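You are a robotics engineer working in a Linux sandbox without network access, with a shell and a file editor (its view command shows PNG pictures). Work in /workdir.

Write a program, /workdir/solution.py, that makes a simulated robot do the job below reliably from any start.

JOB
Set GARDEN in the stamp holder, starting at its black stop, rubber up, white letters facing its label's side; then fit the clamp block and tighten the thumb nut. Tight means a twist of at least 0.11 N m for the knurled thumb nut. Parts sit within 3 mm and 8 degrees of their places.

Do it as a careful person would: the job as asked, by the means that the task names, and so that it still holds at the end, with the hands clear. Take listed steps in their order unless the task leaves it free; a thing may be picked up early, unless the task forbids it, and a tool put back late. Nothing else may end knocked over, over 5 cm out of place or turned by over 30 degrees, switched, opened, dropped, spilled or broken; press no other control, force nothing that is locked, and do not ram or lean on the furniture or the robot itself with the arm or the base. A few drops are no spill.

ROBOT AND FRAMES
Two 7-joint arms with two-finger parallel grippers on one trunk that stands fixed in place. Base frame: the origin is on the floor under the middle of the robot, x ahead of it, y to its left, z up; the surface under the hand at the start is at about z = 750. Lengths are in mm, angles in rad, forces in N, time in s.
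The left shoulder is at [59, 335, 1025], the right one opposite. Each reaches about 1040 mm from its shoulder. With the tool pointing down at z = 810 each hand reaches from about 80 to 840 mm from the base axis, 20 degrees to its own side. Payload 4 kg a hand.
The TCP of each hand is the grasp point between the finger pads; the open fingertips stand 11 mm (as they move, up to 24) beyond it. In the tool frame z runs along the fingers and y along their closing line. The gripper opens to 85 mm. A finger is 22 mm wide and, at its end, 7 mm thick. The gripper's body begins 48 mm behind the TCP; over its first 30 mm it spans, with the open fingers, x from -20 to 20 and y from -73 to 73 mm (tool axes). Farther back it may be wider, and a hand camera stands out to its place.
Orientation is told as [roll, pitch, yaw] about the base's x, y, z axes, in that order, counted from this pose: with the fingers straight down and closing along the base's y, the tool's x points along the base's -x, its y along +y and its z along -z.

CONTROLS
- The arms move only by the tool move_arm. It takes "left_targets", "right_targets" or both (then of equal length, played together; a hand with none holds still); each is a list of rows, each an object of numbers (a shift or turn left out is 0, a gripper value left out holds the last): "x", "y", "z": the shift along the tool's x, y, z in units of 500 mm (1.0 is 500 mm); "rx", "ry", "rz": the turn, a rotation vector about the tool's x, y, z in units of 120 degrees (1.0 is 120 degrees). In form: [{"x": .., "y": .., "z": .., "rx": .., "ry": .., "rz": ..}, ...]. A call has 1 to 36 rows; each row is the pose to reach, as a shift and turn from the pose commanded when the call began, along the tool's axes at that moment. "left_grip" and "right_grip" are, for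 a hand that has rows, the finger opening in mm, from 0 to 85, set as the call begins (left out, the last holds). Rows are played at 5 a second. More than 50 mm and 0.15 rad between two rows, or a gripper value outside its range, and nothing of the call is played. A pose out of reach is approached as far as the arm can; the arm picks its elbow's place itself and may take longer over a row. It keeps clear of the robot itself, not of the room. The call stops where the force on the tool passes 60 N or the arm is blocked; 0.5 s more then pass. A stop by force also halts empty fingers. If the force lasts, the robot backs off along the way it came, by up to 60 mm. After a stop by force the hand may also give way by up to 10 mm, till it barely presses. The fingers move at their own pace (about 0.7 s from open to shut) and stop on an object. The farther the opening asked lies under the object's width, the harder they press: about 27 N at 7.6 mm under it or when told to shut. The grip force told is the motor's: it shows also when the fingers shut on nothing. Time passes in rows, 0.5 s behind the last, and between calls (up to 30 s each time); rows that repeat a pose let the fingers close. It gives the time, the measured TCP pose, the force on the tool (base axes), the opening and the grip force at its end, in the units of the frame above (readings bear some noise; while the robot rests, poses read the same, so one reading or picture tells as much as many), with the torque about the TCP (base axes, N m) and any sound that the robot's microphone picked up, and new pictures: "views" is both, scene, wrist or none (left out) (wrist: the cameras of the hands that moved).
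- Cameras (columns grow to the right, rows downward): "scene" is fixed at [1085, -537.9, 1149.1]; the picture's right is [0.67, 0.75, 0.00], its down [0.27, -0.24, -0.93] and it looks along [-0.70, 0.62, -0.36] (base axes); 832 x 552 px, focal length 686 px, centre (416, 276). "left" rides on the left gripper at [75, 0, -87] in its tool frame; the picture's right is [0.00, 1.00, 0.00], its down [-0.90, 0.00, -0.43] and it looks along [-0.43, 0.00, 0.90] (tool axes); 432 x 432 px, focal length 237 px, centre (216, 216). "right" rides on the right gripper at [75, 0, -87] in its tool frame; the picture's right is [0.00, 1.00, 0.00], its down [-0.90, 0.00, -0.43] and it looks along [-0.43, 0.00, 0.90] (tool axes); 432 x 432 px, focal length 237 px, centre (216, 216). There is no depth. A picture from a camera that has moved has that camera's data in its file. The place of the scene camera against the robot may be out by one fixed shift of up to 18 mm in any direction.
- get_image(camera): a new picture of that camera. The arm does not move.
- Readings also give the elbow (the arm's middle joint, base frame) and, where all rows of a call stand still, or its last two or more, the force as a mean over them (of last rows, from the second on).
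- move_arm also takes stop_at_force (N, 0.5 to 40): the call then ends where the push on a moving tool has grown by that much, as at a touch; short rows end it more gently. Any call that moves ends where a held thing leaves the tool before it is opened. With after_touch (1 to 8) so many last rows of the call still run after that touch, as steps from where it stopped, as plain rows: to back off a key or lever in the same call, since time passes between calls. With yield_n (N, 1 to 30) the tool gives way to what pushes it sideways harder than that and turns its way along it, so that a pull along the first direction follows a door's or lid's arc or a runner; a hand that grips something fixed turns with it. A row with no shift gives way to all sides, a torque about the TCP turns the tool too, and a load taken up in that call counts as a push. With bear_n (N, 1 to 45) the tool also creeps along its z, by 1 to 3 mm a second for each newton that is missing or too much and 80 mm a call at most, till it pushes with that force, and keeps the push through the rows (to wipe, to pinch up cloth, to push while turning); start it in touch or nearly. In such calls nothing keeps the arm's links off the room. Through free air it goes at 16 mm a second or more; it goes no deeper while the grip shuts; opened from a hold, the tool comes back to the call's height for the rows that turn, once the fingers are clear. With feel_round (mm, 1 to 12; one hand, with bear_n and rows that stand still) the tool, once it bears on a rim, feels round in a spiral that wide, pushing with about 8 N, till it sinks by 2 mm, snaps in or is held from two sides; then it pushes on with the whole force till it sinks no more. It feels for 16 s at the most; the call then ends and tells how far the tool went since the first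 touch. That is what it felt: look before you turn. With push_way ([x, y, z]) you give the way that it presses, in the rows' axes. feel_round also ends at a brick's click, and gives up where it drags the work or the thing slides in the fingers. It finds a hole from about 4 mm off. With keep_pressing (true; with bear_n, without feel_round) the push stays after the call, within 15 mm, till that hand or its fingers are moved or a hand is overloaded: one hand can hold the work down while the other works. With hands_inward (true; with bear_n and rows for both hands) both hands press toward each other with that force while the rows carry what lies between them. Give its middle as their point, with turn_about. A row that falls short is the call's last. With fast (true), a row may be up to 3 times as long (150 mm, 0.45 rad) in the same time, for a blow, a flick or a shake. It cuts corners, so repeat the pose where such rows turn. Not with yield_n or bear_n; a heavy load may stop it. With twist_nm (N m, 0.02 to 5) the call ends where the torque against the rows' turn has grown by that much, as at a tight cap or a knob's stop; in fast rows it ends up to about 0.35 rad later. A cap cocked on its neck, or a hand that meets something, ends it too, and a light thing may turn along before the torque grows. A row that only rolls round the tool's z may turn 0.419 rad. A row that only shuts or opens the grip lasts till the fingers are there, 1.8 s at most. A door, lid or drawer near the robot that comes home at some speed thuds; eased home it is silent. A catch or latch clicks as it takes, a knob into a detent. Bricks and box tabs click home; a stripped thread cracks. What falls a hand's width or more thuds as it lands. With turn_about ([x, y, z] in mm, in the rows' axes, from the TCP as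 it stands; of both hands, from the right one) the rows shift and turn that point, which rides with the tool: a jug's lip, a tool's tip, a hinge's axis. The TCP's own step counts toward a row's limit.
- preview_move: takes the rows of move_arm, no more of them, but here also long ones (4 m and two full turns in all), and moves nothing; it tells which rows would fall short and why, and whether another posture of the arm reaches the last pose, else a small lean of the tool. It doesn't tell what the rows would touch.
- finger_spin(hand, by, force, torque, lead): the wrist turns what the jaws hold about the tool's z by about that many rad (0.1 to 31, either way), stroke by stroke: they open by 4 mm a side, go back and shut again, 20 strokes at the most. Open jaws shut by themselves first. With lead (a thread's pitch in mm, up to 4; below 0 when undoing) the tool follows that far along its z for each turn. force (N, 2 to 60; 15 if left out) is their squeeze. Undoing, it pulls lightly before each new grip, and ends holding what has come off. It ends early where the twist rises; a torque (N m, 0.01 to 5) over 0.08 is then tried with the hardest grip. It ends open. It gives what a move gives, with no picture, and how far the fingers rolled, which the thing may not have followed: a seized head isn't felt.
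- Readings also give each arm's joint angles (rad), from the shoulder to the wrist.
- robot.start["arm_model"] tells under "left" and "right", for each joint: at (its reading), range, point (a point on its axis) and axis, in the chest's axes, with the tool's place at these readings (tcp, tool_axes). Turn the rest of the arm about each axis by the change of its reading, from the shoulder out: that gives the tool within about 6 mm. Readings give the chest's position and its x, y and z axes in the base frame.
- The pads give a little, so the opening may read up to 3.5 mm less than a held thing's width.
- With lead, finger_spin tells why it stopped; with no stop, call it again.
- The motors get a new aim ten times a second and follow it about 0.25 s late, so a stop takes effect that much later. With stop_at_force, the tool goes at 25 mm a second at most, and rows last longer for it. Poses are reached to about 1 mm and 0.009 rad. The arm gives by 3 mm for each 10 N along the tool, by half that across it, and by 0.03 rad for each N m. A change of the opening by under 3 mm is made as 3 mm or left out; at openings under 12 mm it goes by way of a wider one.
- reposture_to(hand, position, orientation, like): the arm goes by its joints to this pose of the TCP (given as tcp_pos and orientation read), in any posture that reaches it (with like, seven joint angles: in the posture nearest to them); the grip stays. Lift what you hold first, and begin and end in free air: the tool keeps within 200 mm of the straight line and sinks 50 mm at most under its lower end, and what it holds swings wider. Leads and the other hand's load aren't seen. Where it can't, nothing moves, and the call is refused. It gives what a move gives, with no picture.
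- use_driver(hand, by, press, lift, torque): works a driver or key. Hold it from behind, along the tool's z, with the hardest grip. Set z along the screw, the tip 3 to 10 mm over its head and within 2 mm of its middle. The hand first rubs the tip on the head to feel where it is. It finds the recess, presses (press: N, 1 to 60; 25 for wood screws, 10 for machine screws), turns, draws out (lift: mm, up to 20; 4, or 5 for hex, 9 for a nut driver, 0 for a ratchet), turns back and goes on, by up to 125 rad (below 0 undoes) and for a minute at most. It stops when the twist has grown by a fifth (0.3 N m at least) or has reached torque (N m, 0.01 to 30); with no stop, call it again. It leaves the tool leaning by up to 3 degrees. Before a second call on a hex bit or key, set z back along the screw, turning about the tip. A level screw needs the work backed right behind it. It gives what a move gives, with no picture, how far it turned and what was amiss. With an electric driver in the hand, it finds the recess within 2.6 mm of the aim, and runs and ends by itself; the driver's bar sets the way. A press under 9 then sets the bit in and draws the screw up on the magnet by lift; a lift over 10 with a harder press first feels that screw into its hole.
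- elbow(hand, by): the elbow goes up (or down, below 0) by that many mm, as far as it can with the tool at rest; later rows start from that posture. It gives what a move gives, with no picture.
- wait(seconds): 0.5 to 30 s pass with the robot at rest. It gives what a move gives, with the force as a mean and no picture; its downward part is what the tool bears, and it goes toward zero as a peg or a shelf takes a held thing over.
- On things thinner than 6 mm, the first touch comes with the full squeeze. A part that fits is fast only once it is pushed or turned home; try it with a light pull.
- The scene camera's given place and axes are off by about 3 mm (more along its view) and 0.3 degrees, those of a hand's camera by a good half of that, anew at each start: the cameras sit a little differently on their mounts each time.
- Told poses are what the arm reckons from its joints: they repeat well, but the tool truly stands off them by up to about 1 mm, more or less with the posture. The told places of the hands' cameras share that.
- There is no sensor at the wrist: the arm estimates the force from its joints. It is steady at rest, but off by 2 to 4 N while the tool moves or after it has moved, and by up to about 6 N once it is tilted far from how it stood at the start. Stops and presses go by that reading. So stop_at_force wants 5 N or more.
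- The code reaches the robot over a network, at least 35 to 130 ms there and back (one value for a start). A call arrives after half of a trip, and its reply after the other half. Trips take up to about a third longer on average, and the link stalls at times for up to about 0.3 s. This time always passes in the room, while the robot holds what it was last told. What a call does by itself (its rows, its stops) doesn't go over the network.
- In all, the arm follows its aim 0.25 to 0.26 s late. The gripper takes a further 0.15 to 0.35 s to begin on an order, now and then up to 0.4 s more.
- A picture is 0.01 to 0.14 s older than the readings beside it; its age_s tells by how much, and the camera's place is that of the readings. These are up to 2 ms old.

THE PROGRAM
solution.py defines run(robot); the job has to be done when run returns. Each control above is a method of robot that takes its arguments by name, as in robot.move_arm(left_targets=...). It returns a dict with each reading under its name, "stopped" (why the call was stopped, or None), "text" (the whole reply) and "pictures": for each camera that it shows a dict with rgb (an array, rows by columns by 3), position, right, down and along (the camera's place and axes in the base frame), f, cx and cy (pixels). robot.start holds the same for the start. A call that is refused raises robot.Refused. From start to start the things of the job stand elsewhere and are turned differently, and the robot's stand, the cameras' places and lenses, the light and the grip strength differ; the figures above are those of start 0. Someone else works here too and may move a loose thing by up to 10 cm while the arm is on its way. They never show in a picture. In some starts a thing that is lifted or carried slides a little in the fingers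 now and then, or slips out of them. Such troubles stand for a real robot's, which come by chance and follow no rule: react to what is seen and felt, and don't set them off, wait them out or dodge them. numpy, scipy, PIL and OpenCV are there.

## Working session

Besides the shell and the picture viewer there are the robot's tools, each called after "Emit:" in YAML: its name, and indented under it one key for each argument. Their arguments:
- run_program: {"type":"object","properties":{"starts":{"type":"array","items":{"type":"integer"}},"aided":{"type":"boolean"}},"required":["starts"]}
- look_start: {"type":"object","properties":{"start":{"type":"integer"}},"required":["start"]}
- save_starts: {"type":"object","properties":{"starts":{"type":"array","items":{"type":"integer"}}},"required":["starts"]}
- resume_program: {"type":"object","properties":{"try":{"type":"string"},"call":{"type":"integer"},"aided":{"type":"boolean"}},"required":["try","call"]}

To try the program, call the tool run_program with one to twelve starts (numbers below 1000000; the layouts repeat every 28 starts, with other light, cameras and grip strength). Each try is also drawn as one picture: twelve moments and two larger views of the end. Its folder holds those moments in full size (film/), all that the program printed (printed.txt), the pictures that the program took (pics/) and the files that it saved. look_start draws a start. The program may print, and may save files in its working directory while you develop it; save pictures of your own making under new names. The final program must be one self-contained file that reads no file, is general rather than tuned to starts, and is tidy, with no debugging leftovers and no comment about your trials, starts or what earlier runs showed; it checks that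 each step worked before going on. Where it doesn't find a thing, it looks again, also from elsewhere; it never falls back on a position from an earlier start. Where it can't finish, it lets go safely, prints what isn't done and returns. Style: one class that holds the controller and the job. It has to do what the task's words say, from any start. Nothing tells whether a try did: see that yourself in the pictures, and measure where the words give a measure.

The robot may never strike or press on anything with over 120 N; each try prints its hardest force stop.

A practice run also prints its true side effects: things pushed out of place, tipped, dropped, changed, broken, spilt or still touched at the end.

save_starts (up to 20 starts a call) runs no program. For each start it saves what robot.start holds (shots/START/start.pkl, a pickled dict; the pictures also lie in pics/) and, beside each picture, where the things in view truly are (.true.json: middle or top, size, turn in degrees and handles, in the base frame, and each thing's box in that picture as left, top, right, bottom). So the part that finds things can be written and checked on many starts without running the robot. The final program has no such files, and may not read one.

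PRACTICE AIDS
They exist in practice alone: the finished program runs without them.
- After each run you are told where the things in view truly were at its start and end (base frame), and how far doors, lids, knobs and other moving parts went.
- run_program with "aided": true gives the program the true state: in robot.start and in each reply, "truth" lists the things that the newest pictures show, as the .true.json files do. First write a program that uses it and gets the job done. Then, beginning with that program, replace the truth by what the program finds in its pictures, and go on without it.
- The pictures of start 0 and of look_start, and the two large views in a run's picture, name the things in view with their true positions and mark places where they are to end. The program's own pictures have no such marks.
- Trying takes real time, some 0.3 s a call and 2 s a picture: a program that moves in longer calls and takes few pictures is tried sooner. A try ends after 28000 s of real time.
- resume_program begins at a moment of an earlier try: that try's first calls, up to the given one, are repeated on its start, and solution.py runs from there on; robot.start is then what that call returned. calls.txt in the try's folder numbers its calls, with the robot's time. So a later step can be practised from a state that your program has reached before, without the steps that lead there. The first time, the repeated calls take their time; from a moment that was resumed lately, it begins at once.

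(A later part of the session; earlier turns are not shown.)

```bash
cd /workdir; ls; cat src/a_geom.py
```

```text
arms.pkl
base.py
collect.py
core_exp.py
data
dims.py
dv.py
e1.py
e2.py
e3.py
e4.py
e5.py
e6.py
faces.pkl
faces2.pkl
fits.pkl
lib.py
mont.py
pics
runs
sheet.py
shots
solution.py
src
start0
t1.py
t10.py
t2.py
t3.py
t4.py
t5.py
t6.py
t7.py
t7b.py
t8.py
t9.py
tab.py
v
"""Sets GARDEN in the stamp holder, fits the clamp block and tightens the thumb nut.

Every part is found by fitting a model of its edges and colours to the pictures of the hand
cameras. Lengths are in mm and angles in rad. A pose is a 4 x 4 matrix in the base frame.
"""
import functools
import itertools
from types import SimpleNamespace

import cv2
import numpy as np
from scipy.spatial.transform import Rotation

WORD = "GARDEN"
HANDS = ("left", "right")
X, Y, Z = np.eye(3)

# The table and the craft board on it.
TABLE_Z = 750.0
BOARD_SIZE = np.array([580.0, 235.0, 9.0])
BOARD_Z = TABLE_Z + BOARD_SIZE[2]
SAFE_Z = BOARD_Z + 58.0

# The holder's frame has its origin in the middle of its bounding box, x from the stop to the
# stud and the label on the -y side. A block's z points to its rubber, its white letter to -y.
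SIZES = {"block": (19.8, 19.8, 32.5), "clamp": (64.0, 20.0, 17.0), "nut": (21.5, 21.5, 12.7),
         "holder": (200.0, 44.0, 40.0), "board": tuple(BOARD_SIZE)}
FLOOR_Z, RAIL_Z, STOP_Z, STUD_Z = -6.0, 2.0, 10.0, 20.0
STOP_X, STUD_X = -91.0, 63.5
CHANNEL, RAIL = 21.0, 4.0


# ------------------------------------------------------------------------------------ geometry

def turn(axis, angle):
    """The rotation matrix (or one for each angle) about an axis."""
    return Rotation.from_rotvec(np.multiply.outer(angle, axis)).as_matrix()


def pose_of(place=(0, 0, 0), axes=np.eye(3)):
    """The pose (or an array of them) with a place and axes."""
    pose = np.zeros(np.broadcast_shapes(np.shape(place)[:-1], np.shape(axes)[:-2]) + (4, 4))
    pose[..., :3, :3], pose[..., :3, 3], pose[..., 3, 3] = axes, place, 1
    return pose


def twist(six):
    """The pose of a shift followed by a rotation vector."""
    return pose_of(six[:3], Rotation.from_rotvec(six[3:]).as_matrix())


def untwist(pose):
    return np.r_[pose[:3, 3], Rotation.from_matrix(pose[:3, :3]).as_rotvec()]


def inverse(pose):
    return pose_of(-pose[:3, :3].T @ pose[:3, 3], pose[:3, :3].T)


def apply(pose, points):
    """The points as a pose (or each of an array of poses) carries them."""
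    place = pose[:3, 3] if pose.ndim == 2 else pose[..., None, :3, 3]
    return points @ np.swapaxes(pose[..., :3, :3], -1, -2) + place


def shifted(pose, shift):
    """The pose moved along the base's axes."""
    return pose_of(pose[..., :3, 3] + shift, pose[..., :3, :3])


def unit(vectors):
    return vectors / np.maximum(np.linalg.norm(vectors, axis=-1, keepdims=True), 1e-9)


def dot(a, b):
    return (a * b).sum(-1)


def angle_between(a, b):
    return np.arccos(np.clip(dot(unit(a), unit(b)), -1, 1))


def swing(a, b):
    """The shortest rotation vector that takes direction a to direction b."""
    return unit(np.cross(a, b)) * angle_between(a, b)


def grid(xs, ys):
    return np.stack(np.meshgrid(xs, ys, indexing="ij"), -1).reshape(-1, 2)


def corners(boxes):
    """The eight corners of each box; a box is its lowest and its highest corner."""
    pick = np.array(list(itertools.product((0, 1), repeat=3)))
    return np.asarray(boxes, float)[:, pick, np.arange(3)]


def skin(boxes, spacing):
    """Points on the surfaces of boxes, no farther apart than the spacing."""
    points = []
    for low, high in boxes:
        lines = [np.linspace(a, b, int(np.ceil((b - a) / spacing)) + 1) for a, b in zip(low, high)]
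        block = np.stack(np.meshgrid(*lines), -1).reshape(-1, 3)
        points.append(block[((block == low) | (block == high)).any(1)])
    return np.concatenate(points)


def crosses(points, eye, boxes):
    """Whether the line from each point to the eye passes through one of the boxes."""
    ray = (eye - points)[:, None] + 1e-9
    near = (boxes[:, 0] + 0.3 - points[:, None]) / ray
    far = (boxes[:, 1] - 0.3 - points[:, None]) / ray
    enter, leave = np.minimum(near, far).max(-1), np.maximum(near, far).min(-1)
    return ((enter < leave) & (leave > 0) & (enter < 1)).any(-1)


# ------------------------------------------------------------------------------ gripper and arm

DOWN = np.diag([-1.0, 1.0, -1.0])
CAMERA_AT = np.array([75.0, 0.0, -87.0])
OPEN = 85.0


def tip_length(opening):
    """How far the fingertips stand beyond the TCP."""
    return float(np.interp(opening, (0, 12, 20, 30, 44, 54, 64, 75, 85),
                           (24.4, 24.6, 24.3, 23.6, 22.1, 20.4, 18.1, 14.9, 11.2)))


def finger_boxes(opening):
    """The two fingers with their linkages, as boxes in the tool frame."""
    tip, inner = tip_length(opening), opening / 2
    one = np.array([[(-11, inner, tip - 38), (11, inner + 7.5, tip)],
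                    [(-8, inner + 4, tip - 46), (8, inner + 13.5, tip - 6)],
                    [(-16, inner, tip - 58), (16, inner + 32, tip - 44)],
                    [(-20, min(inner, 26), -80), (20, min(inner + 52, 73), tip - 54)]])
    return np.concatenate([one, np.sort(one * (1, -1, 1), axis=1)])


def gripper_boxes(opening):
    """Fingers, palm, body, camera and wrist, as boxes in the tool frame."""
    return np.concatenate([finger_boxes(opening), [[(-20, -40, -80), (20, 40, -48)],
                                                   [(-65, -48, -160), (42, 48, -78)],
                                                   [(40, -22, -135), (100, 22, -80)],
                                                   [(-50, -50, -330), (50, 50, -160)]]])


def arm_geometry(model, chest):
    """The shoulder's place and the lengths of the links, from the robot's own arm model."""
    points = np.array(model["point"])
    return SimpleNamespace(
        shoulder=apply(chest, np.r_[points[0, :2], points[1, 2]]),
        upper=np.linalg.norm(points[3] - points[1]), fore=np.linalg.norm(points[5] - points[3]),
        hand=np.linalg.norm(model["tcp"] - points[5]),
        roll_sign=np.sign(np.dot(model["axis"][6], model["tool_axes"][2])))


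def posture(arm, tools):
    """How an arm stands, elbow up, with its tool at some poses."""
    along = tools[..., :3, 2]
    wrist = tools[..., :3, 3] - arm.hand * along
    length = np.linalg.norm(wrist - arm.shoulder, axis=-1)
    out = unit(wrist - arm.shoulder)
    up = unit(Z - out[..., 2:] * out)
    dip = np.arccos(np.clip((arm.fore ** 2 + length ** 2 - arm.upper ** 2) / (2 * arm.fore * length), -1, 1))
    fore = np.cos(dip)[..., None] * out - np.sin(dip)[..., None] * up
    under = -np.sin(dip)[..., None] * out - np.cos(dip)[..., None] * up
    return SimpleNamespace(
        wrist=wrist, elbow=wrist - arm.fore * fore, length=length, spare=arm.upper + arm.fore - length,
        bend=angle_between(fore, along), swivel=angle_between(under, along - dot(along, fore)[..., None] * fore),
        roll=-np.arctan2(dot(fore, tools[..., :3, 1]), dot(fore, tools[..., :3, 0])))


def strain(arm, tools):
    """Zero for poses that suit the arm, more near its limits and infinite beyond them."""
    at = posture(arm, tools)
    cost = np.maximum([1 - at.spare / 60, np.abs(at.roll) - 2.0, 0.8 - at.bend, at.swivel - 1.3], 0).sum(0)
    within = ((at.spare > 16) & (at.length > 300) & (at.bend > 0.45) & (at.bend < 1.85) & (at.swivel < 1.9)
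              & (np.abs(at.roll) < 2.55))
    return np.where(within, cost, np.inf)


def raised(tools, points, way=Z):
    """Tool poses, moved along a way as far as it takes to have some points at the safe height."""
    lack = np.maximum(SAFE_Z - apply(tools, points)[..., 2].min(-1), 0)
    return shifted(tools, way * (lack / np.maximum(way[..., 2], 0.2))[..., None])


def between(start, goal, roll=None, step=35.0):
    """Poses at even steps from start to goal; roll picks the way round about the tool's z."""
    lean = swing(start[:3, 2], goal[:3, 2])
    rest = (Rotation.from_rotvec(lean).as_matrix() @ start[:3, :3]).T @ goal[:3, :3]
    spin = np.arctan2(rest[1, 0], rest[0, 0])
    if roll is not None:
        spin += 2 * np.pi * round((roll - spin) / (2 * np.pi))
    shift = goal[:3, 3] - start[:3, 3]
    count = int(max(np.linalg.norm(shift) / step, np.hypot(np.linalg.norm(lean), spin) / 0.14)) + 1
    return [pose_of(start[:3, 3] + k * shift,
                    Rotation.from_rotvec(k * lean).as_matrix() @ start[:3, :3] @ turn(Z, k * spin))
            for k in np.arange(1, count + 1) / count]
```

```bash
cd /workdir; cat src/b_models.py | cut -c1-220
```

```text
# --------------------------------------------------------------------------- models of the parts

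# Pictures are balanced so that the board's mat has this RGB value. Each colour is then a middle
# and a spread of log(red / green) and log(green / blue).
MAT = np.array([78.0, 111.0, 86.0])
COLOURS = {"green": (-0.30, 0.22, 0.13, 0.15), "red": (0.66, 0.27, 0.20, 0.20),
           "wood": (0.20, 0.43, 0.11, 0.15), "brown": (0.36, 0.38, 0.11, 0.17),
           "brass": (0.25, 0.80, 0.16, 0.27), "grey": (0.02, 0.09, 0.12, 0.11)}
LAYERS = list(COLOURS) + ["dark", "bare"]
BINS = 8


def box_edges(box, counts, bottom=True):
    """Samples along a box's edges: place, tangent and the normals of the two faces that meet."""
    box, rows = np.array(box, float), []
    for a, side_b, side_c in itertools.product(range(3), (0, 1), (0, 1)):
        b, c = (a + 1) % 3, (a + 2) % 3
        normals = np.eye(3)[[b, c]] * [[2 * side_b - 1], [2 * side_c - 1]]
        if bottom or normals[:, 2].min() >= 0:
            for share in 0.08 + 0.84 * (np.arange(counts[a]) + 0.5) / max(counts[a], 1):
                place = box[0] + share * (box[1] - box[0])
                place[b], place[c] = box[side_b, b], box[side_c, c]
                rows.append([place, np.eye(3)[a], *normals])
    return rows


def spokes(count):
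    return turn(Z, np.arange(count) * 2 * np.pi / count)[:, :, 0]


def rim_edges(middle, radius, facing, count, hole=False):
    """Samples round the rim of a cylinder or a hole whose end faces up (1) or down (-1)."""
    return [[middle + radius * out, np.cross(Z, out), facing * Z, facing * Z if hole else out]
            for out in spokes(count)]


def outline_edges(middle, radius, heights, count=24):
    """Samples on a cylinder's side; they show only where it turns away from the eye."""
    half = turn(Z, np.pi / count)
    return [[middle + radius * out + height * Z, Z, half @ out, half.T @ out]
            for out in spokes(count) for height in heights]


def patch(colour, normal, xs, ys, zs):
    """Samples of a face: place, normal and the layer of its colour."""
    return [np.r_[place, normal, LAYERS.index(colour)] for place in itertools.product(xs, ys, zs)]


def model_of(boxes, creases, paint, outlines=()):
    """A part's boxes and samples; these are shuffled, so that the first few stand for all."""
    shuffle = np.random.default_rng(0).permutation
    order, paint = shuffle(len(creases) + len(outlines)), shuffle(np.array(paint))
    edges = np.array([*creases, *outlines], float)[order]
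    return SimpleNamespace(
        boxes=np.array(boxes, float), points=edges[:, 0], tangents=edges[:, 1], normals=edges[:, 2:],
        smooth=order >= len(creases), spots=paint[:, :3], facing=paint[:, 3:6],
        layers=paint[:, 6].astype(int))


def solid(kind):
    return np.outer((-0.5, 0.5), SIZES[kind])


def block_model():
    x, _, z = solid("block")[1]
    paint = patch("red", Z, (-7, 7), (-7, 0, 7), [z]) + patch("wood", -Z, (-5, 5), (-5, 5), [-z])
    for side in (-1, 1):
        paint += patch("wood", side * X, [side * x], (-5, 5), (-12, -7))
        paint += patch("wood", side * Y, (-5, 5), [side * x], (-12, -7))
    bevelled = solid("block") - [0 * Z, 0.4 * Z]
    return model_of([solid("block")], box_edges(bevelled, (5, 5, 7)), paint)


def clamp_model():
    _, y, z = solid("clamp")[1]
    along = (-26, -17, -9, 9, 17, 26)
    edges, paint = box_edges(solid("clamp"), (10, 6, 3)), []
    for side in (-1, 1):
        edges += rim_edges(side * z * Z, 3.5, side, 10, hole=True)
        paint += patch("grey", side * Z, along, (-5, 5), [side * z])
        paint += patch("dark", side * Z, (-1, 1), (-1, 1), [side * z])
        paint += patch("grey", side * Y, along, [side * y], [0])
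    return model_of([solid("clamp")], edges, paint)


def nut_model():
    radius, _, z = solid("nut")[1]
    edges = []
    paint = [np.r_[radius * out, out, LAYERS.index("brass")] for out in spokes(12)]
    for side in (-1, 1):
        edges += rim_edges(side * z * Z, radius, side, 24) + rim_edges(side * z * Z, 3, side, 8, True)
        paint += patch("brass", side * Z, (-6, 6), (-5, 0, 5), [side * z])
        paint += patch("dark", side * Z, (-0.7, 0.7), [0], [side * z])
    core = solid("nut") * (0.7, 0.7, 1)
    return model_of([core], edges, paint, outline_edges(0 * Z, radius, (-3.5, 0, 3.5)))


def holder_model():
    x, y, z = solid("holder")[1]
    inner, outer = CHANNEL / 2, CHANNEL / 2 + RAIL
    base = [(-x, -y, -z), (x, y, FLOOR_Z)]
    rails = [[(STOP_X, low, FLOOR_Z), (96, low + RAIL, RAIL_Z)] for low in (-outer, inner)]
    stop = [(STOP_X - 7.7, -outer, FLOOR_Z), (STOP_X, outer, STOP_Z)]
    stud = [(STUD_X - 2, -2, FLOOR_Z), (STUD_X + 2, 2, STUD_Z)]
    edges = box_edges(np.add(base, [Z, -0.45 * Z]), (12, 8, 0)) + box_edges(stop, (2, 8, 3), False)
    edges += box_edges(rails[0], (16, 0, 0), False) + box_edges(rails[1], (16, 0, 0), False)
    edges += rim_edges(STUD_X * X + STUD_Z * Z, 2.7, 1, 6)
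    along = np.arange(-80, 90, 23)
    paint = patch("brown", Z, along, (-18, 0, 18), [FLOOR_Z])
    paint += patch("brass", Z, along[::2], (-inner - 2, inner + 2), [RAIL_Z])
    paint += patch("dark", Z, [STOP_X - 4], (-9, -3, 3, 9), [STOP_Z])
    return model_of([base, *rails, stop, stud], edges, paint,
                    outline_edges(STUD_X * X, 3, (11, 14, 17), 12))


def board_model():
    x, y, z = solid("board")[1]
    mat = [(4 - x, 4 - y, -z), (x - 4, y - 4, z)]
    along, across, paint = np.linspace(30 - x, x - 30, 8), (-80, 0, 80), []
    for colour, out in (("green", -30), ("green", -10), ("bare", 2), ("bare", 20)):
        paint += patch(colour, Z, along, (-y - out, y + out), [z])
        paint += patch(colour, Z, (-x - out, x + out), across, [z])
    return model_of([solid("board")], box_edges(mat, (24, 12, 0), False), paint)


MODELS = {"block": block_model(), "clamp": clamp_model(), "nut": nut_model(),
          "holder": holder_model(), "board": board_model()}


def part_of(kind, pose):
    return SimpleNamespace(kind=kind, model=MODELS[kind], pose=pose)


# The letters of the set as they stand on the rubber, one character to a square mm.
LETTERS = "GARDENOST"
TYPEFACE = """
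|     ...     |      .      |   .....     |             |   .......   |
|  .+#####+   |    .###     | .#######+.  |  ######+.   |  ########+  |
| .###+.+###  |    +###+    | +##++++###  | .###++###.  |  ###+++++.  |
| +#+    .+#  |    #####    | +#+     ##. | .##.   +##. |  ##.        |
|.##.         |   .##.##.   | +#+     ##. | .##     +#+ |  ##.        |
|.##          |   +#. +#+   | +##    .##. | .##     .## |  ###.....   |
|.##    .+++. |   ##. .##   | +########+  | .##     .## |  ########.  |
|.##    +#### |  .##..+##.  | +#######+   | .##     .## |  ##+.....   |
|.##.     +## |  +#######+  | +##   ##+   | .##     +#+ |  ##.        |
| ##+     .## | .###+++###  | +#+   .##.  | .##    .##. |  ##.        |
| .##+. ..##+ | +##     ##. | +#+    +#+  | .##+..+##+  |  ##+......  |
|  .#######+  | +#.     +#+ | .#+     ##. | .#######+   |  #########. |
|    .+++..   | ..       .. |  .       .  |  .++....    |  .........  |
|   .         |    .++..    |    .+++.    |  ++++++++.  |
| .##+    .#. |  .######+   |  .#######.  | +#########  |
| .###.   .#+ | .##+...###  |  +##. .+##  |  ..+###..   |
| .###+   .#+ | ##+    .##+ |  ##+    ..  |     ##+     |
| .####.  .#+ |.##.     +## |  ###.       |     ##+     |
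| .#+.##  .#+ |+##      .## |  .####+.    |     ##+     |
| .#+ +#+ .#+ |+##      .##.|   .+#####.  |     ##+     |
| .#+  ##.+#+ |+##      .## |      .+###. |     ##+     |
| .#+  .####+ |.##.     +## |        .##+ |     ##+     |
| .#+   +###+ | ##+     ##+ |  ++     ##+ |     ##+     |
| .#+   .###+ | .##+...###  |  ###...+##. |     ##+     |
| .#.    +##. |  .######+   |  .#######.  |     +#.     |
|  .      ..  |    ....     |    .+++.    |             |
"""
# The eight turns that leave a block's outline as it is.
TURNS = [pose_of(axes=turn(X, flip) @ turn(Z, spin)) for flip in (0, np.pi) for spin in np.arange(4) * np.pi / 2]


def standardised(rows):
    return unit(rows - rows.mean(-1, keepdims=True))


def block_faces():
    """The rubber and the label of a block: a grid of points, the normal and each letter's pattern."""
    rows = [line.split("|")[1:-1] for line in TYPEFACE.strip().splitlines()]
    glyphs = [np.float32([[" .+#".index(mark) / 3 for mark in row] for row in glyph])
              for band in (rows[:13], rows[13:]) for glyph in zip(*band)]
    x, _, z = solid("block")[1]
    flat = grid(*[np.arange(-8.5, 8.6, 0.5)] * 2).reshape(35, 35, 2)
    faces = []
    for points, normal, scale, sign in ((np.insert(flat, 2, z, 2), Z, (1, 1), -1),
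                                        (np.insert(flat + (0, 3.6), 1, -x, 2), -Y, (1.15, -1.15), 1)):
        inks = [cv2.GaussianBlur(sample(glyph, flat / scale + 6), (0, 0), 1.0) for glyph in glyphs]
        faces.append((points, normal, standardised(np.array([sign * ink[3:-3, 3:-3].ravel() for ink in inks]))))
    return faces
```

```bash
cd /workdir; cat src/c_vision.py src/d_find.py
```

```text
# -------------------------------------------------------------------------------------- pictures

def project(view, points):
    """The pixel and the depth of each point."""
    seen = apply(inverse(view.camera), points) @ view.lens.T
    return seen[..., :2] / np.maximum(seen[..., 2:], 1.0), seen[..., 2]


def sample(image, pixels):
    """The image's values at an array of pixels."""
    count = pixels.size // 2
    where = np.resize(pixels.astype(np.float32), (count // 64 + 1, 64, 2))
    values = cv2.remap(image, where, None, cv2.INTER_LINEAR, borderMode=cv2.BORDER_CONSTANT)
    return values.reshape((-1,) + image.shape[2:])[:count].reshape(pixels.shape[:-1] + image.shape[2:])


def cover(view, pose, boxes):
    """The mask of the pixels that some boxes cover."""
    mask = np.zeros(view.rgb.shape[:2], np.uint8)
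    for box in apply(pose, corners(boxes)):
        pixels, depth = project(view, box)
        if depth.min() > 1:
            cv2.fillConvexPoly(mask, cv2.convexHull(pixels.round().astype(np.int32)), 1)
    return mask


def edge_layers(logs):
    """For each direction, how plainly an edge runs that way at each pixel, from 0 to 1."""
    dx, dy = (cv2.Sobel(logs, -1, *order, scale=0.125) for order in ((1, 0), (0, 1)))
    even, odd = (cv2.GaussianBlur(part.sum(2), (0, 0), 0.8) for part in (dy * dy - dx * dx, -2 * dx * dy))
    layers = []
    for angle in np.arange(BINS) * 2 * np.pi / BINS:
        along = np.sqrt(np.maximum(even * np.cos(angle) + odd * np.sin(angle) - 0.3 * np.hypot(even, odd), 0))
        layers.append(np.clip((along - 0.012) / (along + 0.04), 0, 1).astype(np.float32))
    return layers


def view_of(picture, hand, mount, grippers):
    """A picture with its camera and its layers of colours and edges; grippers are masked out."""
    axes = Rotation.from_matrix(np.transpose([picture[key] for key in ("right", "down", "along")]))
    view = SimpleNamespace(
        hand=hand, rgb=picture["rgb"].astype(np.float32),
        camera=pose_of(picture["position"], axes.as_matrix()) @ mount,
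        lens=np.array([[picture["f"], 0, picture["cx"] - 0.5], [0, picture["f"], picture["cy"] - 0.5],
                       [0, 0, 1]]))
    hidden = sum(cover(view, tool, boxes) for tool, boxes in grippers)
    view.free = cv2.erode(np.uint8(hidden == 0), np.ones((5, 5)), borderValue=0).astype(np.float32)
    red, green, blue = view.rgb.transpose(2, 0, 1)
    mat = view.rgb[(green > 1.2 * red) & (green > 1.1 * blue) & (green > 45)]
    if len(mat) > 2000:
        view.rgb *= np.float32(MAT / np.median(mat, 0))
    smooth = cv2.GaussianBlur(view.rgb, (0, 0), 0.7)
    logs = np.log(smooth + 12)
    a, b = logs[..., 0] - logs[..., 1], logs[..., 1] - logs[..., 2]
    colours = [np.minimum(1, 1.5 * np.exp(-0.5 * ((a - a0) / da) ** 2 - 0.5 * ((b - b0) / db) ** 2))
               for a0, b0, da, db in COLOURS.values()]
    colours += [np.clip((115 - smooth.max(2)) / 45, 0, 1) * (1 - colours[0]), 1 - colours[0]]
    edges = edge_layers(logs)
    disc = cv2.getStructuringElement(cv2.MORPH_ELLIPSE, (5, 5))
    view.colours, view.sharp = np.float16(colours), np.float16(edges)
    view.wide = np.float16([cv2.blur(cv2.dilate(layer, disc), (3, 3)) for layer in edges])
    return view


def evidence(model, poses, views, sharp=False, masks=None):
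    """For each pose, how well edges and colours match the views, and how much of it they show.

    Edges are summed by the way they run, so that long ones cannot make up for the others.
    """
    count = len(model.points)
    ways = np.where(np.abs(model.tangents).max(1) > 0.99, np.abs(model.tangents).argmax(1), 2)
    groups = np.eye(4, dtype=np.float32)[np.r_[ways, np.full(len(model.spots), 3)]]
    found, shown = np.zeros((2, len(poses), 4))
    points = np.r_[model.points, model.spots, model.points + model.tangents]
    points = np.c_[points, np.ones(len(points))].T.astype(np.float32)
    normals = np.r_[model.normals[:, 0], model.normals[:, 1], model.facing]
    offsets = (normals * np.r_[model.points, model.points, model.spots]).sum(1)
    for view, mask in zip(views, masks or itertools.repeat(True)):
        height, width = view.free.shape
        pixels, depth = project(view, poses[:, :3, 3])
        margin = np.abs(model.boxes).max() * view.lens[0, 0] / np.maximum(depth, 1)
        near = np.flatnonzero((depth > 40) & (np.abs(pixels - view.lens[:2, 2]).max(1) < width / 2 + margin))
        for some in np.array_split(near, len(near) // 1500 + 1) if len(near) else ():
            seen = (view.lens @ inverse(view.camera)[:3] @ poses[some]).astype(np.float32) @ points
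            u, v = (seen[:, k] / np.maximum(seen[:, 2], 1) for k in (0, 1))
            way = cv2.phase(u[:, -count:] - u[:, :count], v[:, -count:] - v[:, :count])
            cell = ((v[:, :-count] + 0.5).clip(0, height - 1).astype(np.int32) * width
                    + (u[:, :-count] + 0.5).clip(0, width - 1).astype(np.int32))
            eye = np.einsum("nji,nj->ni", poses[some, :3, :3], view.camera[:3, 3] - poses[some, :3, 3])
            faces = (eye @ normals.T - offsets) / np.linalg.norm(eye, axis=1)[:, None]
            one, two, front = np.split(faces, (count, 2 * count), axis=1)
            weight = np.c_[np.where(model.smooth, one * two < 0, np.maximum(one, two) > 0.12), front > 0.2]
            weight = (weight & mask) * view.free.take(cell) * np.float32(np.minimum(1, (230 / depth[some, None]) ** 2))
            layers = (way * (BINS / np.pi) + 0.5).astype(np.int32) % BINS
            edges = (view.sharp if sharp else view.wide).take(layers * (height * width) + cell[:, :count])
            colours = view.colours.take(model.layers * (height * width) + cell[:, count:])
            found[some] += (np.c_[edges, colours] * weight) @ groups
            shown[some] += weight @ groups
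    overall = found[:, :3].sum(1) / (shown[:, :3].sum(1) + 3)
    weakest = ((found[:, :3] + 3 * overall[:, None]) / (shown[:, :3] + 3)).min(1)
    return (overall + weakest) / 2, found[:, 3] / (shown[:, 3] + 1), shown[:, :3].sum(1)


# ---------------------------------------------------------------------------------- finding parts

def half_extent(kind, axes, direction):
    """How far a part with these axes reaches from its middle in a direction."""
    local = np.einsum("...ji,...j->...i", axes, direction) * solid(kind)[1]
    if kind == "nut":
        return np.hypot(local[..., 0], local[..., 1]) + np.abs(local[..., 2])
    return np.abs(local).sum(-1)


def past_edge(board, places):
    """How far places lie outside the board, and the way out over its nearest edge."""
    local = (places[..., :2] - board[:2, 3]) @ board[:2, :2]
    over = np.abs(local) - BOARD_SIZE[:2] / 2
    out = np.sign(local) * (np.arange(2) == over.argmax(-1)[..., None])
    return over.max(-1), out @ board[:3, :2].T


def settle(kind, board, places, axes):
    """The poses of parts at rest: on the board, on the table, or tipped over the board's edge."""
    over, out = past_edge(board, places)
    reach = half_extent(kind, axes, out)
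    tipped = (over > 0) & (over < reach)
    tilt = np.arcsin(np.where(tipped, np.minimum(BOARD_SIZE[2] / np.maximum(over + reach, 1), 0.5), 0))
    ground = np.where(over <= 0, BOARD_Z, np.where(tipped, BOARD_Z - over * np.sin(tilt), TABLE_Z))
    lean = Rotation.from_rotvec(np.cross(Z, out) * tilt[:, None]).as_matrix()
    return pose_of(np.c_[places, ground] + lean[:, :, 2] * half_extent(kind, axes, Z)[..., None], lean @ axes)


def level(kind, pose):
    """The part's axes, turned the shortest way till it stands on a face."""
    axes = pose[:3, :3]
    if kind == "nut" and abs(axes[2, 2]) < 0.7:
        lean = swing(axes[:, 2], axes[:, 2] * (1, 1, 0))
    else:
        up = np.abs(axes[2]).argmax()
        lean = swing(axes[:, up] * np.sign(axes[2, up]), Z)
    return Rotation.from_rotvec(lean).as_matrix() @ axes


def in_sight(view, points, part, others):
    """Which points of a part are in the picture and not hidden by a gripper or another part."""
    pixels, depth = project(view, points)
    shown = (depth > 40) & (sample(view.free, pixels) > 0.99)
    for other in others:
        if other is not part and other.kind != "board" and shown.any():
            back = inverse(other.pose)
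            shown &= ~crosses(apply(back, points), apply(back, view.camera[:3, 3]), other.model.boxes)
    return shown


def edge_matches(part, view, others, reach):
    """The part's edge samples that a view shows, the edges found near them, and their weights."""
    model, eye = part.model, apply(inverse(part.pose), view.camera[:3, 3])
    faces = np.einsum("nkj,nj->nk", model.normals, unit(eye - model.points))
    points = apply(part.pose, model.points)
    shown = np.where(model.smooth, faces.prod(1) < 0, faces.max(1) > 0.12)
    shown &= in_sight(view, points, part, others) & ~crosses(model.points, eye, model.boxes)
    if shown.sum() < 5:
        return None
    pixels = project(view, points[shown])[0]
    along = unit(project(view, points[shown] + model.tangents[shown] @ part.pose[:3, :3].T)[0] - pixels)
    across = along[:, ::-1] * (1, -1)
    steps = np.arange(-reach - 1, reach + 1.01, 0.5)
    strip = (pixels[:, None, None] + steps[:, None, None] * across[:, None, None]
             + np.arange(-1.5, 2)[:, None] * along[:, None, None])
    profile = sample(view.rgb, strip).mean(2)
    change = profile[:, 2:] - profile[:, :-2]
    slope = np.abs(change @ (1, -1, 0)) if part.kind == "board" else np.linalg.norm(change, axis=2)
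    before, middle, after, steps = slope[:, :-2], slope[:, 1:-1], slope[:, 2:], steps[2:-2]
    peaks = np.sqrt(middle) * ((middle > before) & (middle >= after)) * np.exp(-(steps / reach) ** 2)
    best = np.arange(len(peaks)), peaks.argmax(1)
    bend = np.minimum(before[best] - 2 * middle[best] + after[best], -1e-6)
    offset = steps[best[1]] + (0.25 * (before[best] - after[best]) / bend).clip(-0.5, 0.5)
    weight = (peaks[best] > 0) * np.clip((middle[best] - 3) / (6 + 0.08 * profile.mean((1, 2))), 0, 1)
    return points[shown], across, offset, weight


def prior_of(part, play, axes=np.eye(3)):
    """A part's present pose as a belief: play is in mm along the axes and round them at its rim."""
    return part.pose, axes, np.array(play) / np.repeat([1, np.linalg.norm(solid(part.kind)[1])], 3)


def adjust(parts, priors, views, others=(), reaches=(2.5, 1.5, 1.5), mounts=None):
    """Moves parts till their edges lie on those in the views; with mounts, the cameras as well."""
    size = 6 * (len(parts) + len(views) + len(HANDS))
    slack = np.tile((0.4, 0.4, 0.4, 0.0015, 0.0015, 0.0015), len(views))
    slack = np.r_[slack, np.tile((2, 2, 2, 0.005, 0.005, 0.005), len(HANDS)) * (1 if mounts else 1e-3)]
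    for reach in reaches:
        matrix, vector, blocks = np.zeros((size, size)), np.zeros(size), []
        for (i, part), (j, view) in itertools.product(enumerate(parts), enumerate(views)):
            matches = edge_matches(part, view, [*parts, *others], reach)
            if matches is None:
                continue
            points, across, offset, weight = matches
            seen = apply(inverse(view.camera), points)
            gain = np.c_[across, -(across * seen[:, :2]).sum(1) / seen[:, 2]] * view.lens[0, 0] / seen[:, 2:]
            pull = gain @ view.camera[:3, :3].T
            by_camera = -np.c_[gain, np.cross(seen, gain)]
            rows = np.c_[pull, np.cross(points - part.pose[:3, 3], pull), by_camera, by_camera]
            slots = np.array([i, len(parts) + j, len(parts) + len(views) + HANDS.index(view.hand)])
            blocks.append(((6 * slots[:, None] + np.arange(6)).ravel(), rows, offset, weight))
        for i, (part, (rest, axes, spread)) in enumerate(zip(parts, priors)):
            error = np.r_[rest[:3, 3] - part.pose[:3, 3], untwist(rest @ inverse(part.pose))[3:]]
            rows = np.kron(np.eye(2), axes.T) / spread[:, None]
            matrix[6 * i:6 * i + 6, 6 * i:6 * i + 6] = rows.T @ rows
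            vector[6 * i:6 * i + 6] = rows.T @ rows @ error
        cameras = np.arange(6 * len(parts), size)
        matrix[cameras, cameras] = slack ** -2
        if mounts:
            vector[-12:] = -np.concatenate([untwist(mounts[hand]) for hand in HANDS]) * slack[-12:] ** -2
        step = np.zeros(size)
        for scale in (0.6 * reach, 0.3 * reach, 0.25 * reach):
            full_matrix, full_vector = matrix.copy(), vector.copy()
            for slots, rows, offset, weight in blocks:
                trust = weight / (1 + ((offset - rows @ step[slots]) / scale) ** 2) / 0.6 ** 2
                full_matrix[np.ix_(slots, slots)] += rows.T @ (rows * trust[:, None])
                full_vector[slots] += rows.T @ (offset * trust)
            step = np.linalg.solve(full_matrix, full_vector)
        step = step.reshape(-1, 6)
        for part, six in zip(parts, step):
            part.pose = pose_of(part.pose[:3, 3] + six[:3], twist(six)[:3, :3] @ part.pose[:3, :3])
        for hand, six in zip(HANDS, step[-2:]) if mounts else ():
            mounts[hand] = mounts[hand] @ twist(six)
            for view in views:
                if view.hand == hand:
                    view.camera = view.camera @ twist(six)


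# The ways a part can rest: its axes, the range of its heading and the step to search it with.
ON_SIDE = turn(X, np.pi / 2)
RESTS = {"block": ((np.eye(3), 90, 15), (ON_SIDE @ ON_SIDE, 90, 15), (ON_SIDE, 360, 12)),
         "clamp": ((np.eye(3), 180, 7.5), (ON_SIDE, 180, 7.5)),
         "nut": ((np.eye(3), 1, 1), (ON_SIDE, 180, 15)), "holder": ((np.eye(3), 360, 3),)}
TINTS = {"block": ("red", "wood", "dark"), "clamp": ("grey",), "nut": ("brass", "wood"),
         "holder": ("brown",)}
# How freely a fit may move a part: one just found, one at rest and one in the holder's channel.
LOOSE = (3, 3, 2.5, 2.5, 2.5, 3)
RESTING = (3, 3, 0.2, 0.08, 0.08, 3)
IN_CHANNEL = (3, 0.4, 0.2, 0.1, 0.1, 0.3)


def match(kind, poses, views, samples=None, **how):
    """How well the views bear out each pose, from 0 to 1; fewer samples give a quick guess."""
    model = SimpleNamespace(**{name: rows[:samples] for name, rows in vars(MODELS[kind]).items()})
    edges, colours, _ = evidence(model, poses, views, **how)
    return edges * (0.25 + 0.75 * colours)


def sight_masks(part, views, others):
    """For each view, which of a part's samples are hidden neither by itself nor by anything else."""
    points = np.r_[part.model.points, part.model.spots]
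    return [in_sight(view, apply(part.pose, points), part, others)
            & ~crosses(points, apply(inverse(part.pose), view.camera[:3, 3]), part.model.boxes)
            for view in views]


def rate(part, views, others):
    """Notes how well the views bear a part out, and how many of its edge samples they show."""
    masks = sight_masks(part, views, others)
    part.match = match(part.kind, part.pose[None], views, sharp=True, masks=masks)[0]
    part.shown = evidence(part.model, part.pose[None], views, masks=masks)[2][0]


def fit(part, views, others, play, axes=np.eye(3), starts=None):
    """Fits a part within some play: by random trials that close in, then by its edges."""
    prior = rest, _, spread = prior_of(part, play, axes)
    masks = sight_masks(part, views, others) if starts is None else None
    poses = rest[None] if starts is None else starts
    noise = np.random.default_rng(0).normal(size=(4, 400, 6)) * spread * (np.array(play) > 0.5)
    for steps, scale, sharp in zip(noise, (1, 0.6, 0.35, 0.2), (False, False, True, True)):
        steps[:len(poses)] = 0
        poses = poses[np.arange(len(steps)) % len(poses)]
        poses = pose_of(poses[:, :3, 3] + scale * steps[:, :3] @ axes.T,
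                        Rotation.from_rotvec(scale * steps[:, 3:] @ axes.T).as_matrix() @ poses[:, :3, :3])
        away = np.linalg.norm(poses[:, :3, 3] - rest[:3, 3], axis=1)
        poses = poses[np.argsort(0.003 * away - match(part.kind, poses, views, sharp=sharp, masks=masks))[:10]]
    part.pose = poses[0]
    adjust([part], [prior if starts is None else prior_of(part, play)], views, others)
    rate(part, views, others)


def lay_flat(part):
    """Puts a part squarely on the board or the table, if that is where it all but is."""
    axes = level(part.kind, part.pose)
    ground = part.pose[2, 3] - half_extent(part.kind, axes, Z)
    surface = BOARD_Z if ground > BOARD_Z - 4.5 else TABLE_Z
    lean = angle_between(axes[2], part.pose[2, :3])
    if abs(ground - surface) < 2.5 and lean < 1.8 / np.linalg.norm(solid(part.kind)[1, 1:]):
        part.pose = pose_of(part.pose[:3, 3] + (surface - ground) * Z, axes)


def likely_places(kind, board, views, places):
    """Those places where the views show the part's colours with edges nearby."""
    points = settle(kind, board, places, np.eye(3))[:, :3, 3] - (kind == "holder") * 6 * Z
    votes, seen = np.zeros(len(places)), np.zeros(len(places))
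    for view in views:
        tint = np.float32(view.colours[[LAYERS.index(name) for name in TINTS[kind]]]).max(0)
        busy = cv2.dilate(np.float32(view.wide).max(0), np.ones((25, 25))) > 0.25
        pixels, depth = project(view, points)
        layers = np.dstack([cv2.dilate(tint, np.ones((5, 5))) * busy * view.free, view.free])
        vote, free = sample(layers, pixels).T * ((depth > 40) & (depth < 400))
        votes, seen = votes + vote, seen + free
    return places[votes > 0.55 * seen + 0.01]


def within(part, places, margin):
    """Which places lie over a part, or within a margin of it."""
    points = np.concatenate([places[..., :2], np.full(places.shape[:-1] + (1,), part.pose[2, 3])], -1)
    local = (points - part.pose[:3, 3]) @ level(part.kind, part.pose)
    return (np.abs(local) < solid(part.kind)[1] + margin).all(-1)


def search(kind, board, views, places, others, count):
    """Up to so many separate parts of a kind near the places, fitted and ranked by their match."""
    holders = [other for other in others if other.kind == "holder"]
    on_holder = places[within(holders[0], places, 0)] if holders else places[:0]
    places = likely_places(kind, board, views, places)
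    axes = np.concatenate([turn(Z, np.radians(np.arange(0, span, step))) @ rest
                           for rest, span, step in RESTS[kind]])
    if not len(places):
        return []
    poses = [settle(kind, board, places.repeat(len(axes), 0), np.tile(axes, (len(places), 1, 1)))]
    for holder, floor in itertools.product(holders, (FLOOR_Z, RAIL_Z)):
        heights = holder.pose[2, 3] + floor + half_extent(kind, axes, Z)
        middles = np.c_[on_holder, np.zeros(len(on_holder))][:, None] + heights[:, None] * Z
        poses.append(pose_of(middles, axes).reshape(-1, 4, 4))
    poses = np.concatenate(poses)
    for other in others:
        poses = poses[~inside(other, poses[:, :3, 3], 3)]
    for samples, keep in ((16, 30000), (45, 3000), (None, 1500)):
        poses = poses[np.argsort(-match(kind, poses, views, samples))[:keep]]
    found = []
    while len(poses) and len(found) < count:
        here = np.linalg.norm(poses[:, :2, 3] - poses[0, :2, 3], axis=1) < 14
        part = part_of(kind, poses[0])
        fit(part, views, others, LOOSE, starts=poses[here][:10])
        lay_flat(part)
        fit(part, views, others, RESTING)
        found.append(part)
        poses = poses[~here]
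    return sorted(found, key=lambda part: -part.match)


def inside(part, points, margin=0.0):
    """Which points lie in a part, or within a margin of it."""
    local = apply(inverse(part.pose), points)[..., None, :]
    return ((local > part.model.boxes[:, 0] - margin) & (local < part.model.boxes[:, 1] + margin)).all(-1).any(-1)


def find_board(views, near=None):
    """The board's best pose on a grid: all over the table, or close round an earlier guess."""
    if near is None:
        places = grid(np.arange(400, 900, 14.0), np.arange(-400, 400, 14.0))
        axes = turn(Z, np.radians(np.arange(0, 180, 4)))
    else:
        places = near[:2, 3] + grid(*[np.arange(-42, 43, 3.0)] * 2)
        axes = turn(Z, np.radians(np.arange(-7, 7.1, 0.7))) @ near[:3, :3]
    poses = pose_of(np.insert(places, 2, (TABLE_Z + BOARD_Z) / 2, 1)[:, None], axes).reshape(-1, 4, 4)
    edges, colours, _ = evidence(MODELS["board"], poses, views)
    best = (colours + (0 if near is None else 0.3) * edges).argmax()
    board = part_of("board", poses[best])
    board.match = colours[best]
    return board


FACES = block_faces()


def read_block(part, view, others):
    """A view's votes for each of a block's eight turns and each letter."""
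    votes = np.zeros((len(TURNS), len(LETTERS)))
    for (k, spin), (points, normal, patterns) in itertools.product(enumerate(TURNS), FACES):
        pose = part.pose @ spin
        points = apply(pose, points)
        facing = unit(view.camera[:3, 3] - points.mean((0, 1))) @ pose[:3, :3] @ normal
        if facing < 0.2 or not in_sight(view, points[3::7, 3::7].reshape(-1, 3), part, others).all():
            continue
        pixels, depth = project(view, points)
        rgb = sample(view.rgb, pixels) + 4
        windows = np.lib.stride_tricks.sliding_window_view(rgb[..., 0], (29, 29)).reshape(49, -1)
        likeness = np.maximum(standardised(windows) @ patterns.T, 0).max(0)
        red, green = rgb[5:-5, 5:-5, 0], rgb[5:-5, 5:-5, 1]
        contrast = np.clip((red.std() / red.mean() - 0.16) * 10, -1, 1)
        detail = min(1.0, facing * (200 / depth.mean()) ** 2)
        votes[k] -= detail * max(contrast, 0) * np.log(1.05 - likeness ** 2)
        mark = np.clip(np.log(red.mean() / green.mean()) * 5 - 2.2, -1, 1) if normal[2] else contrast
        votes[k] += min(1.0, 3 * detail) * mark
    return votes
```

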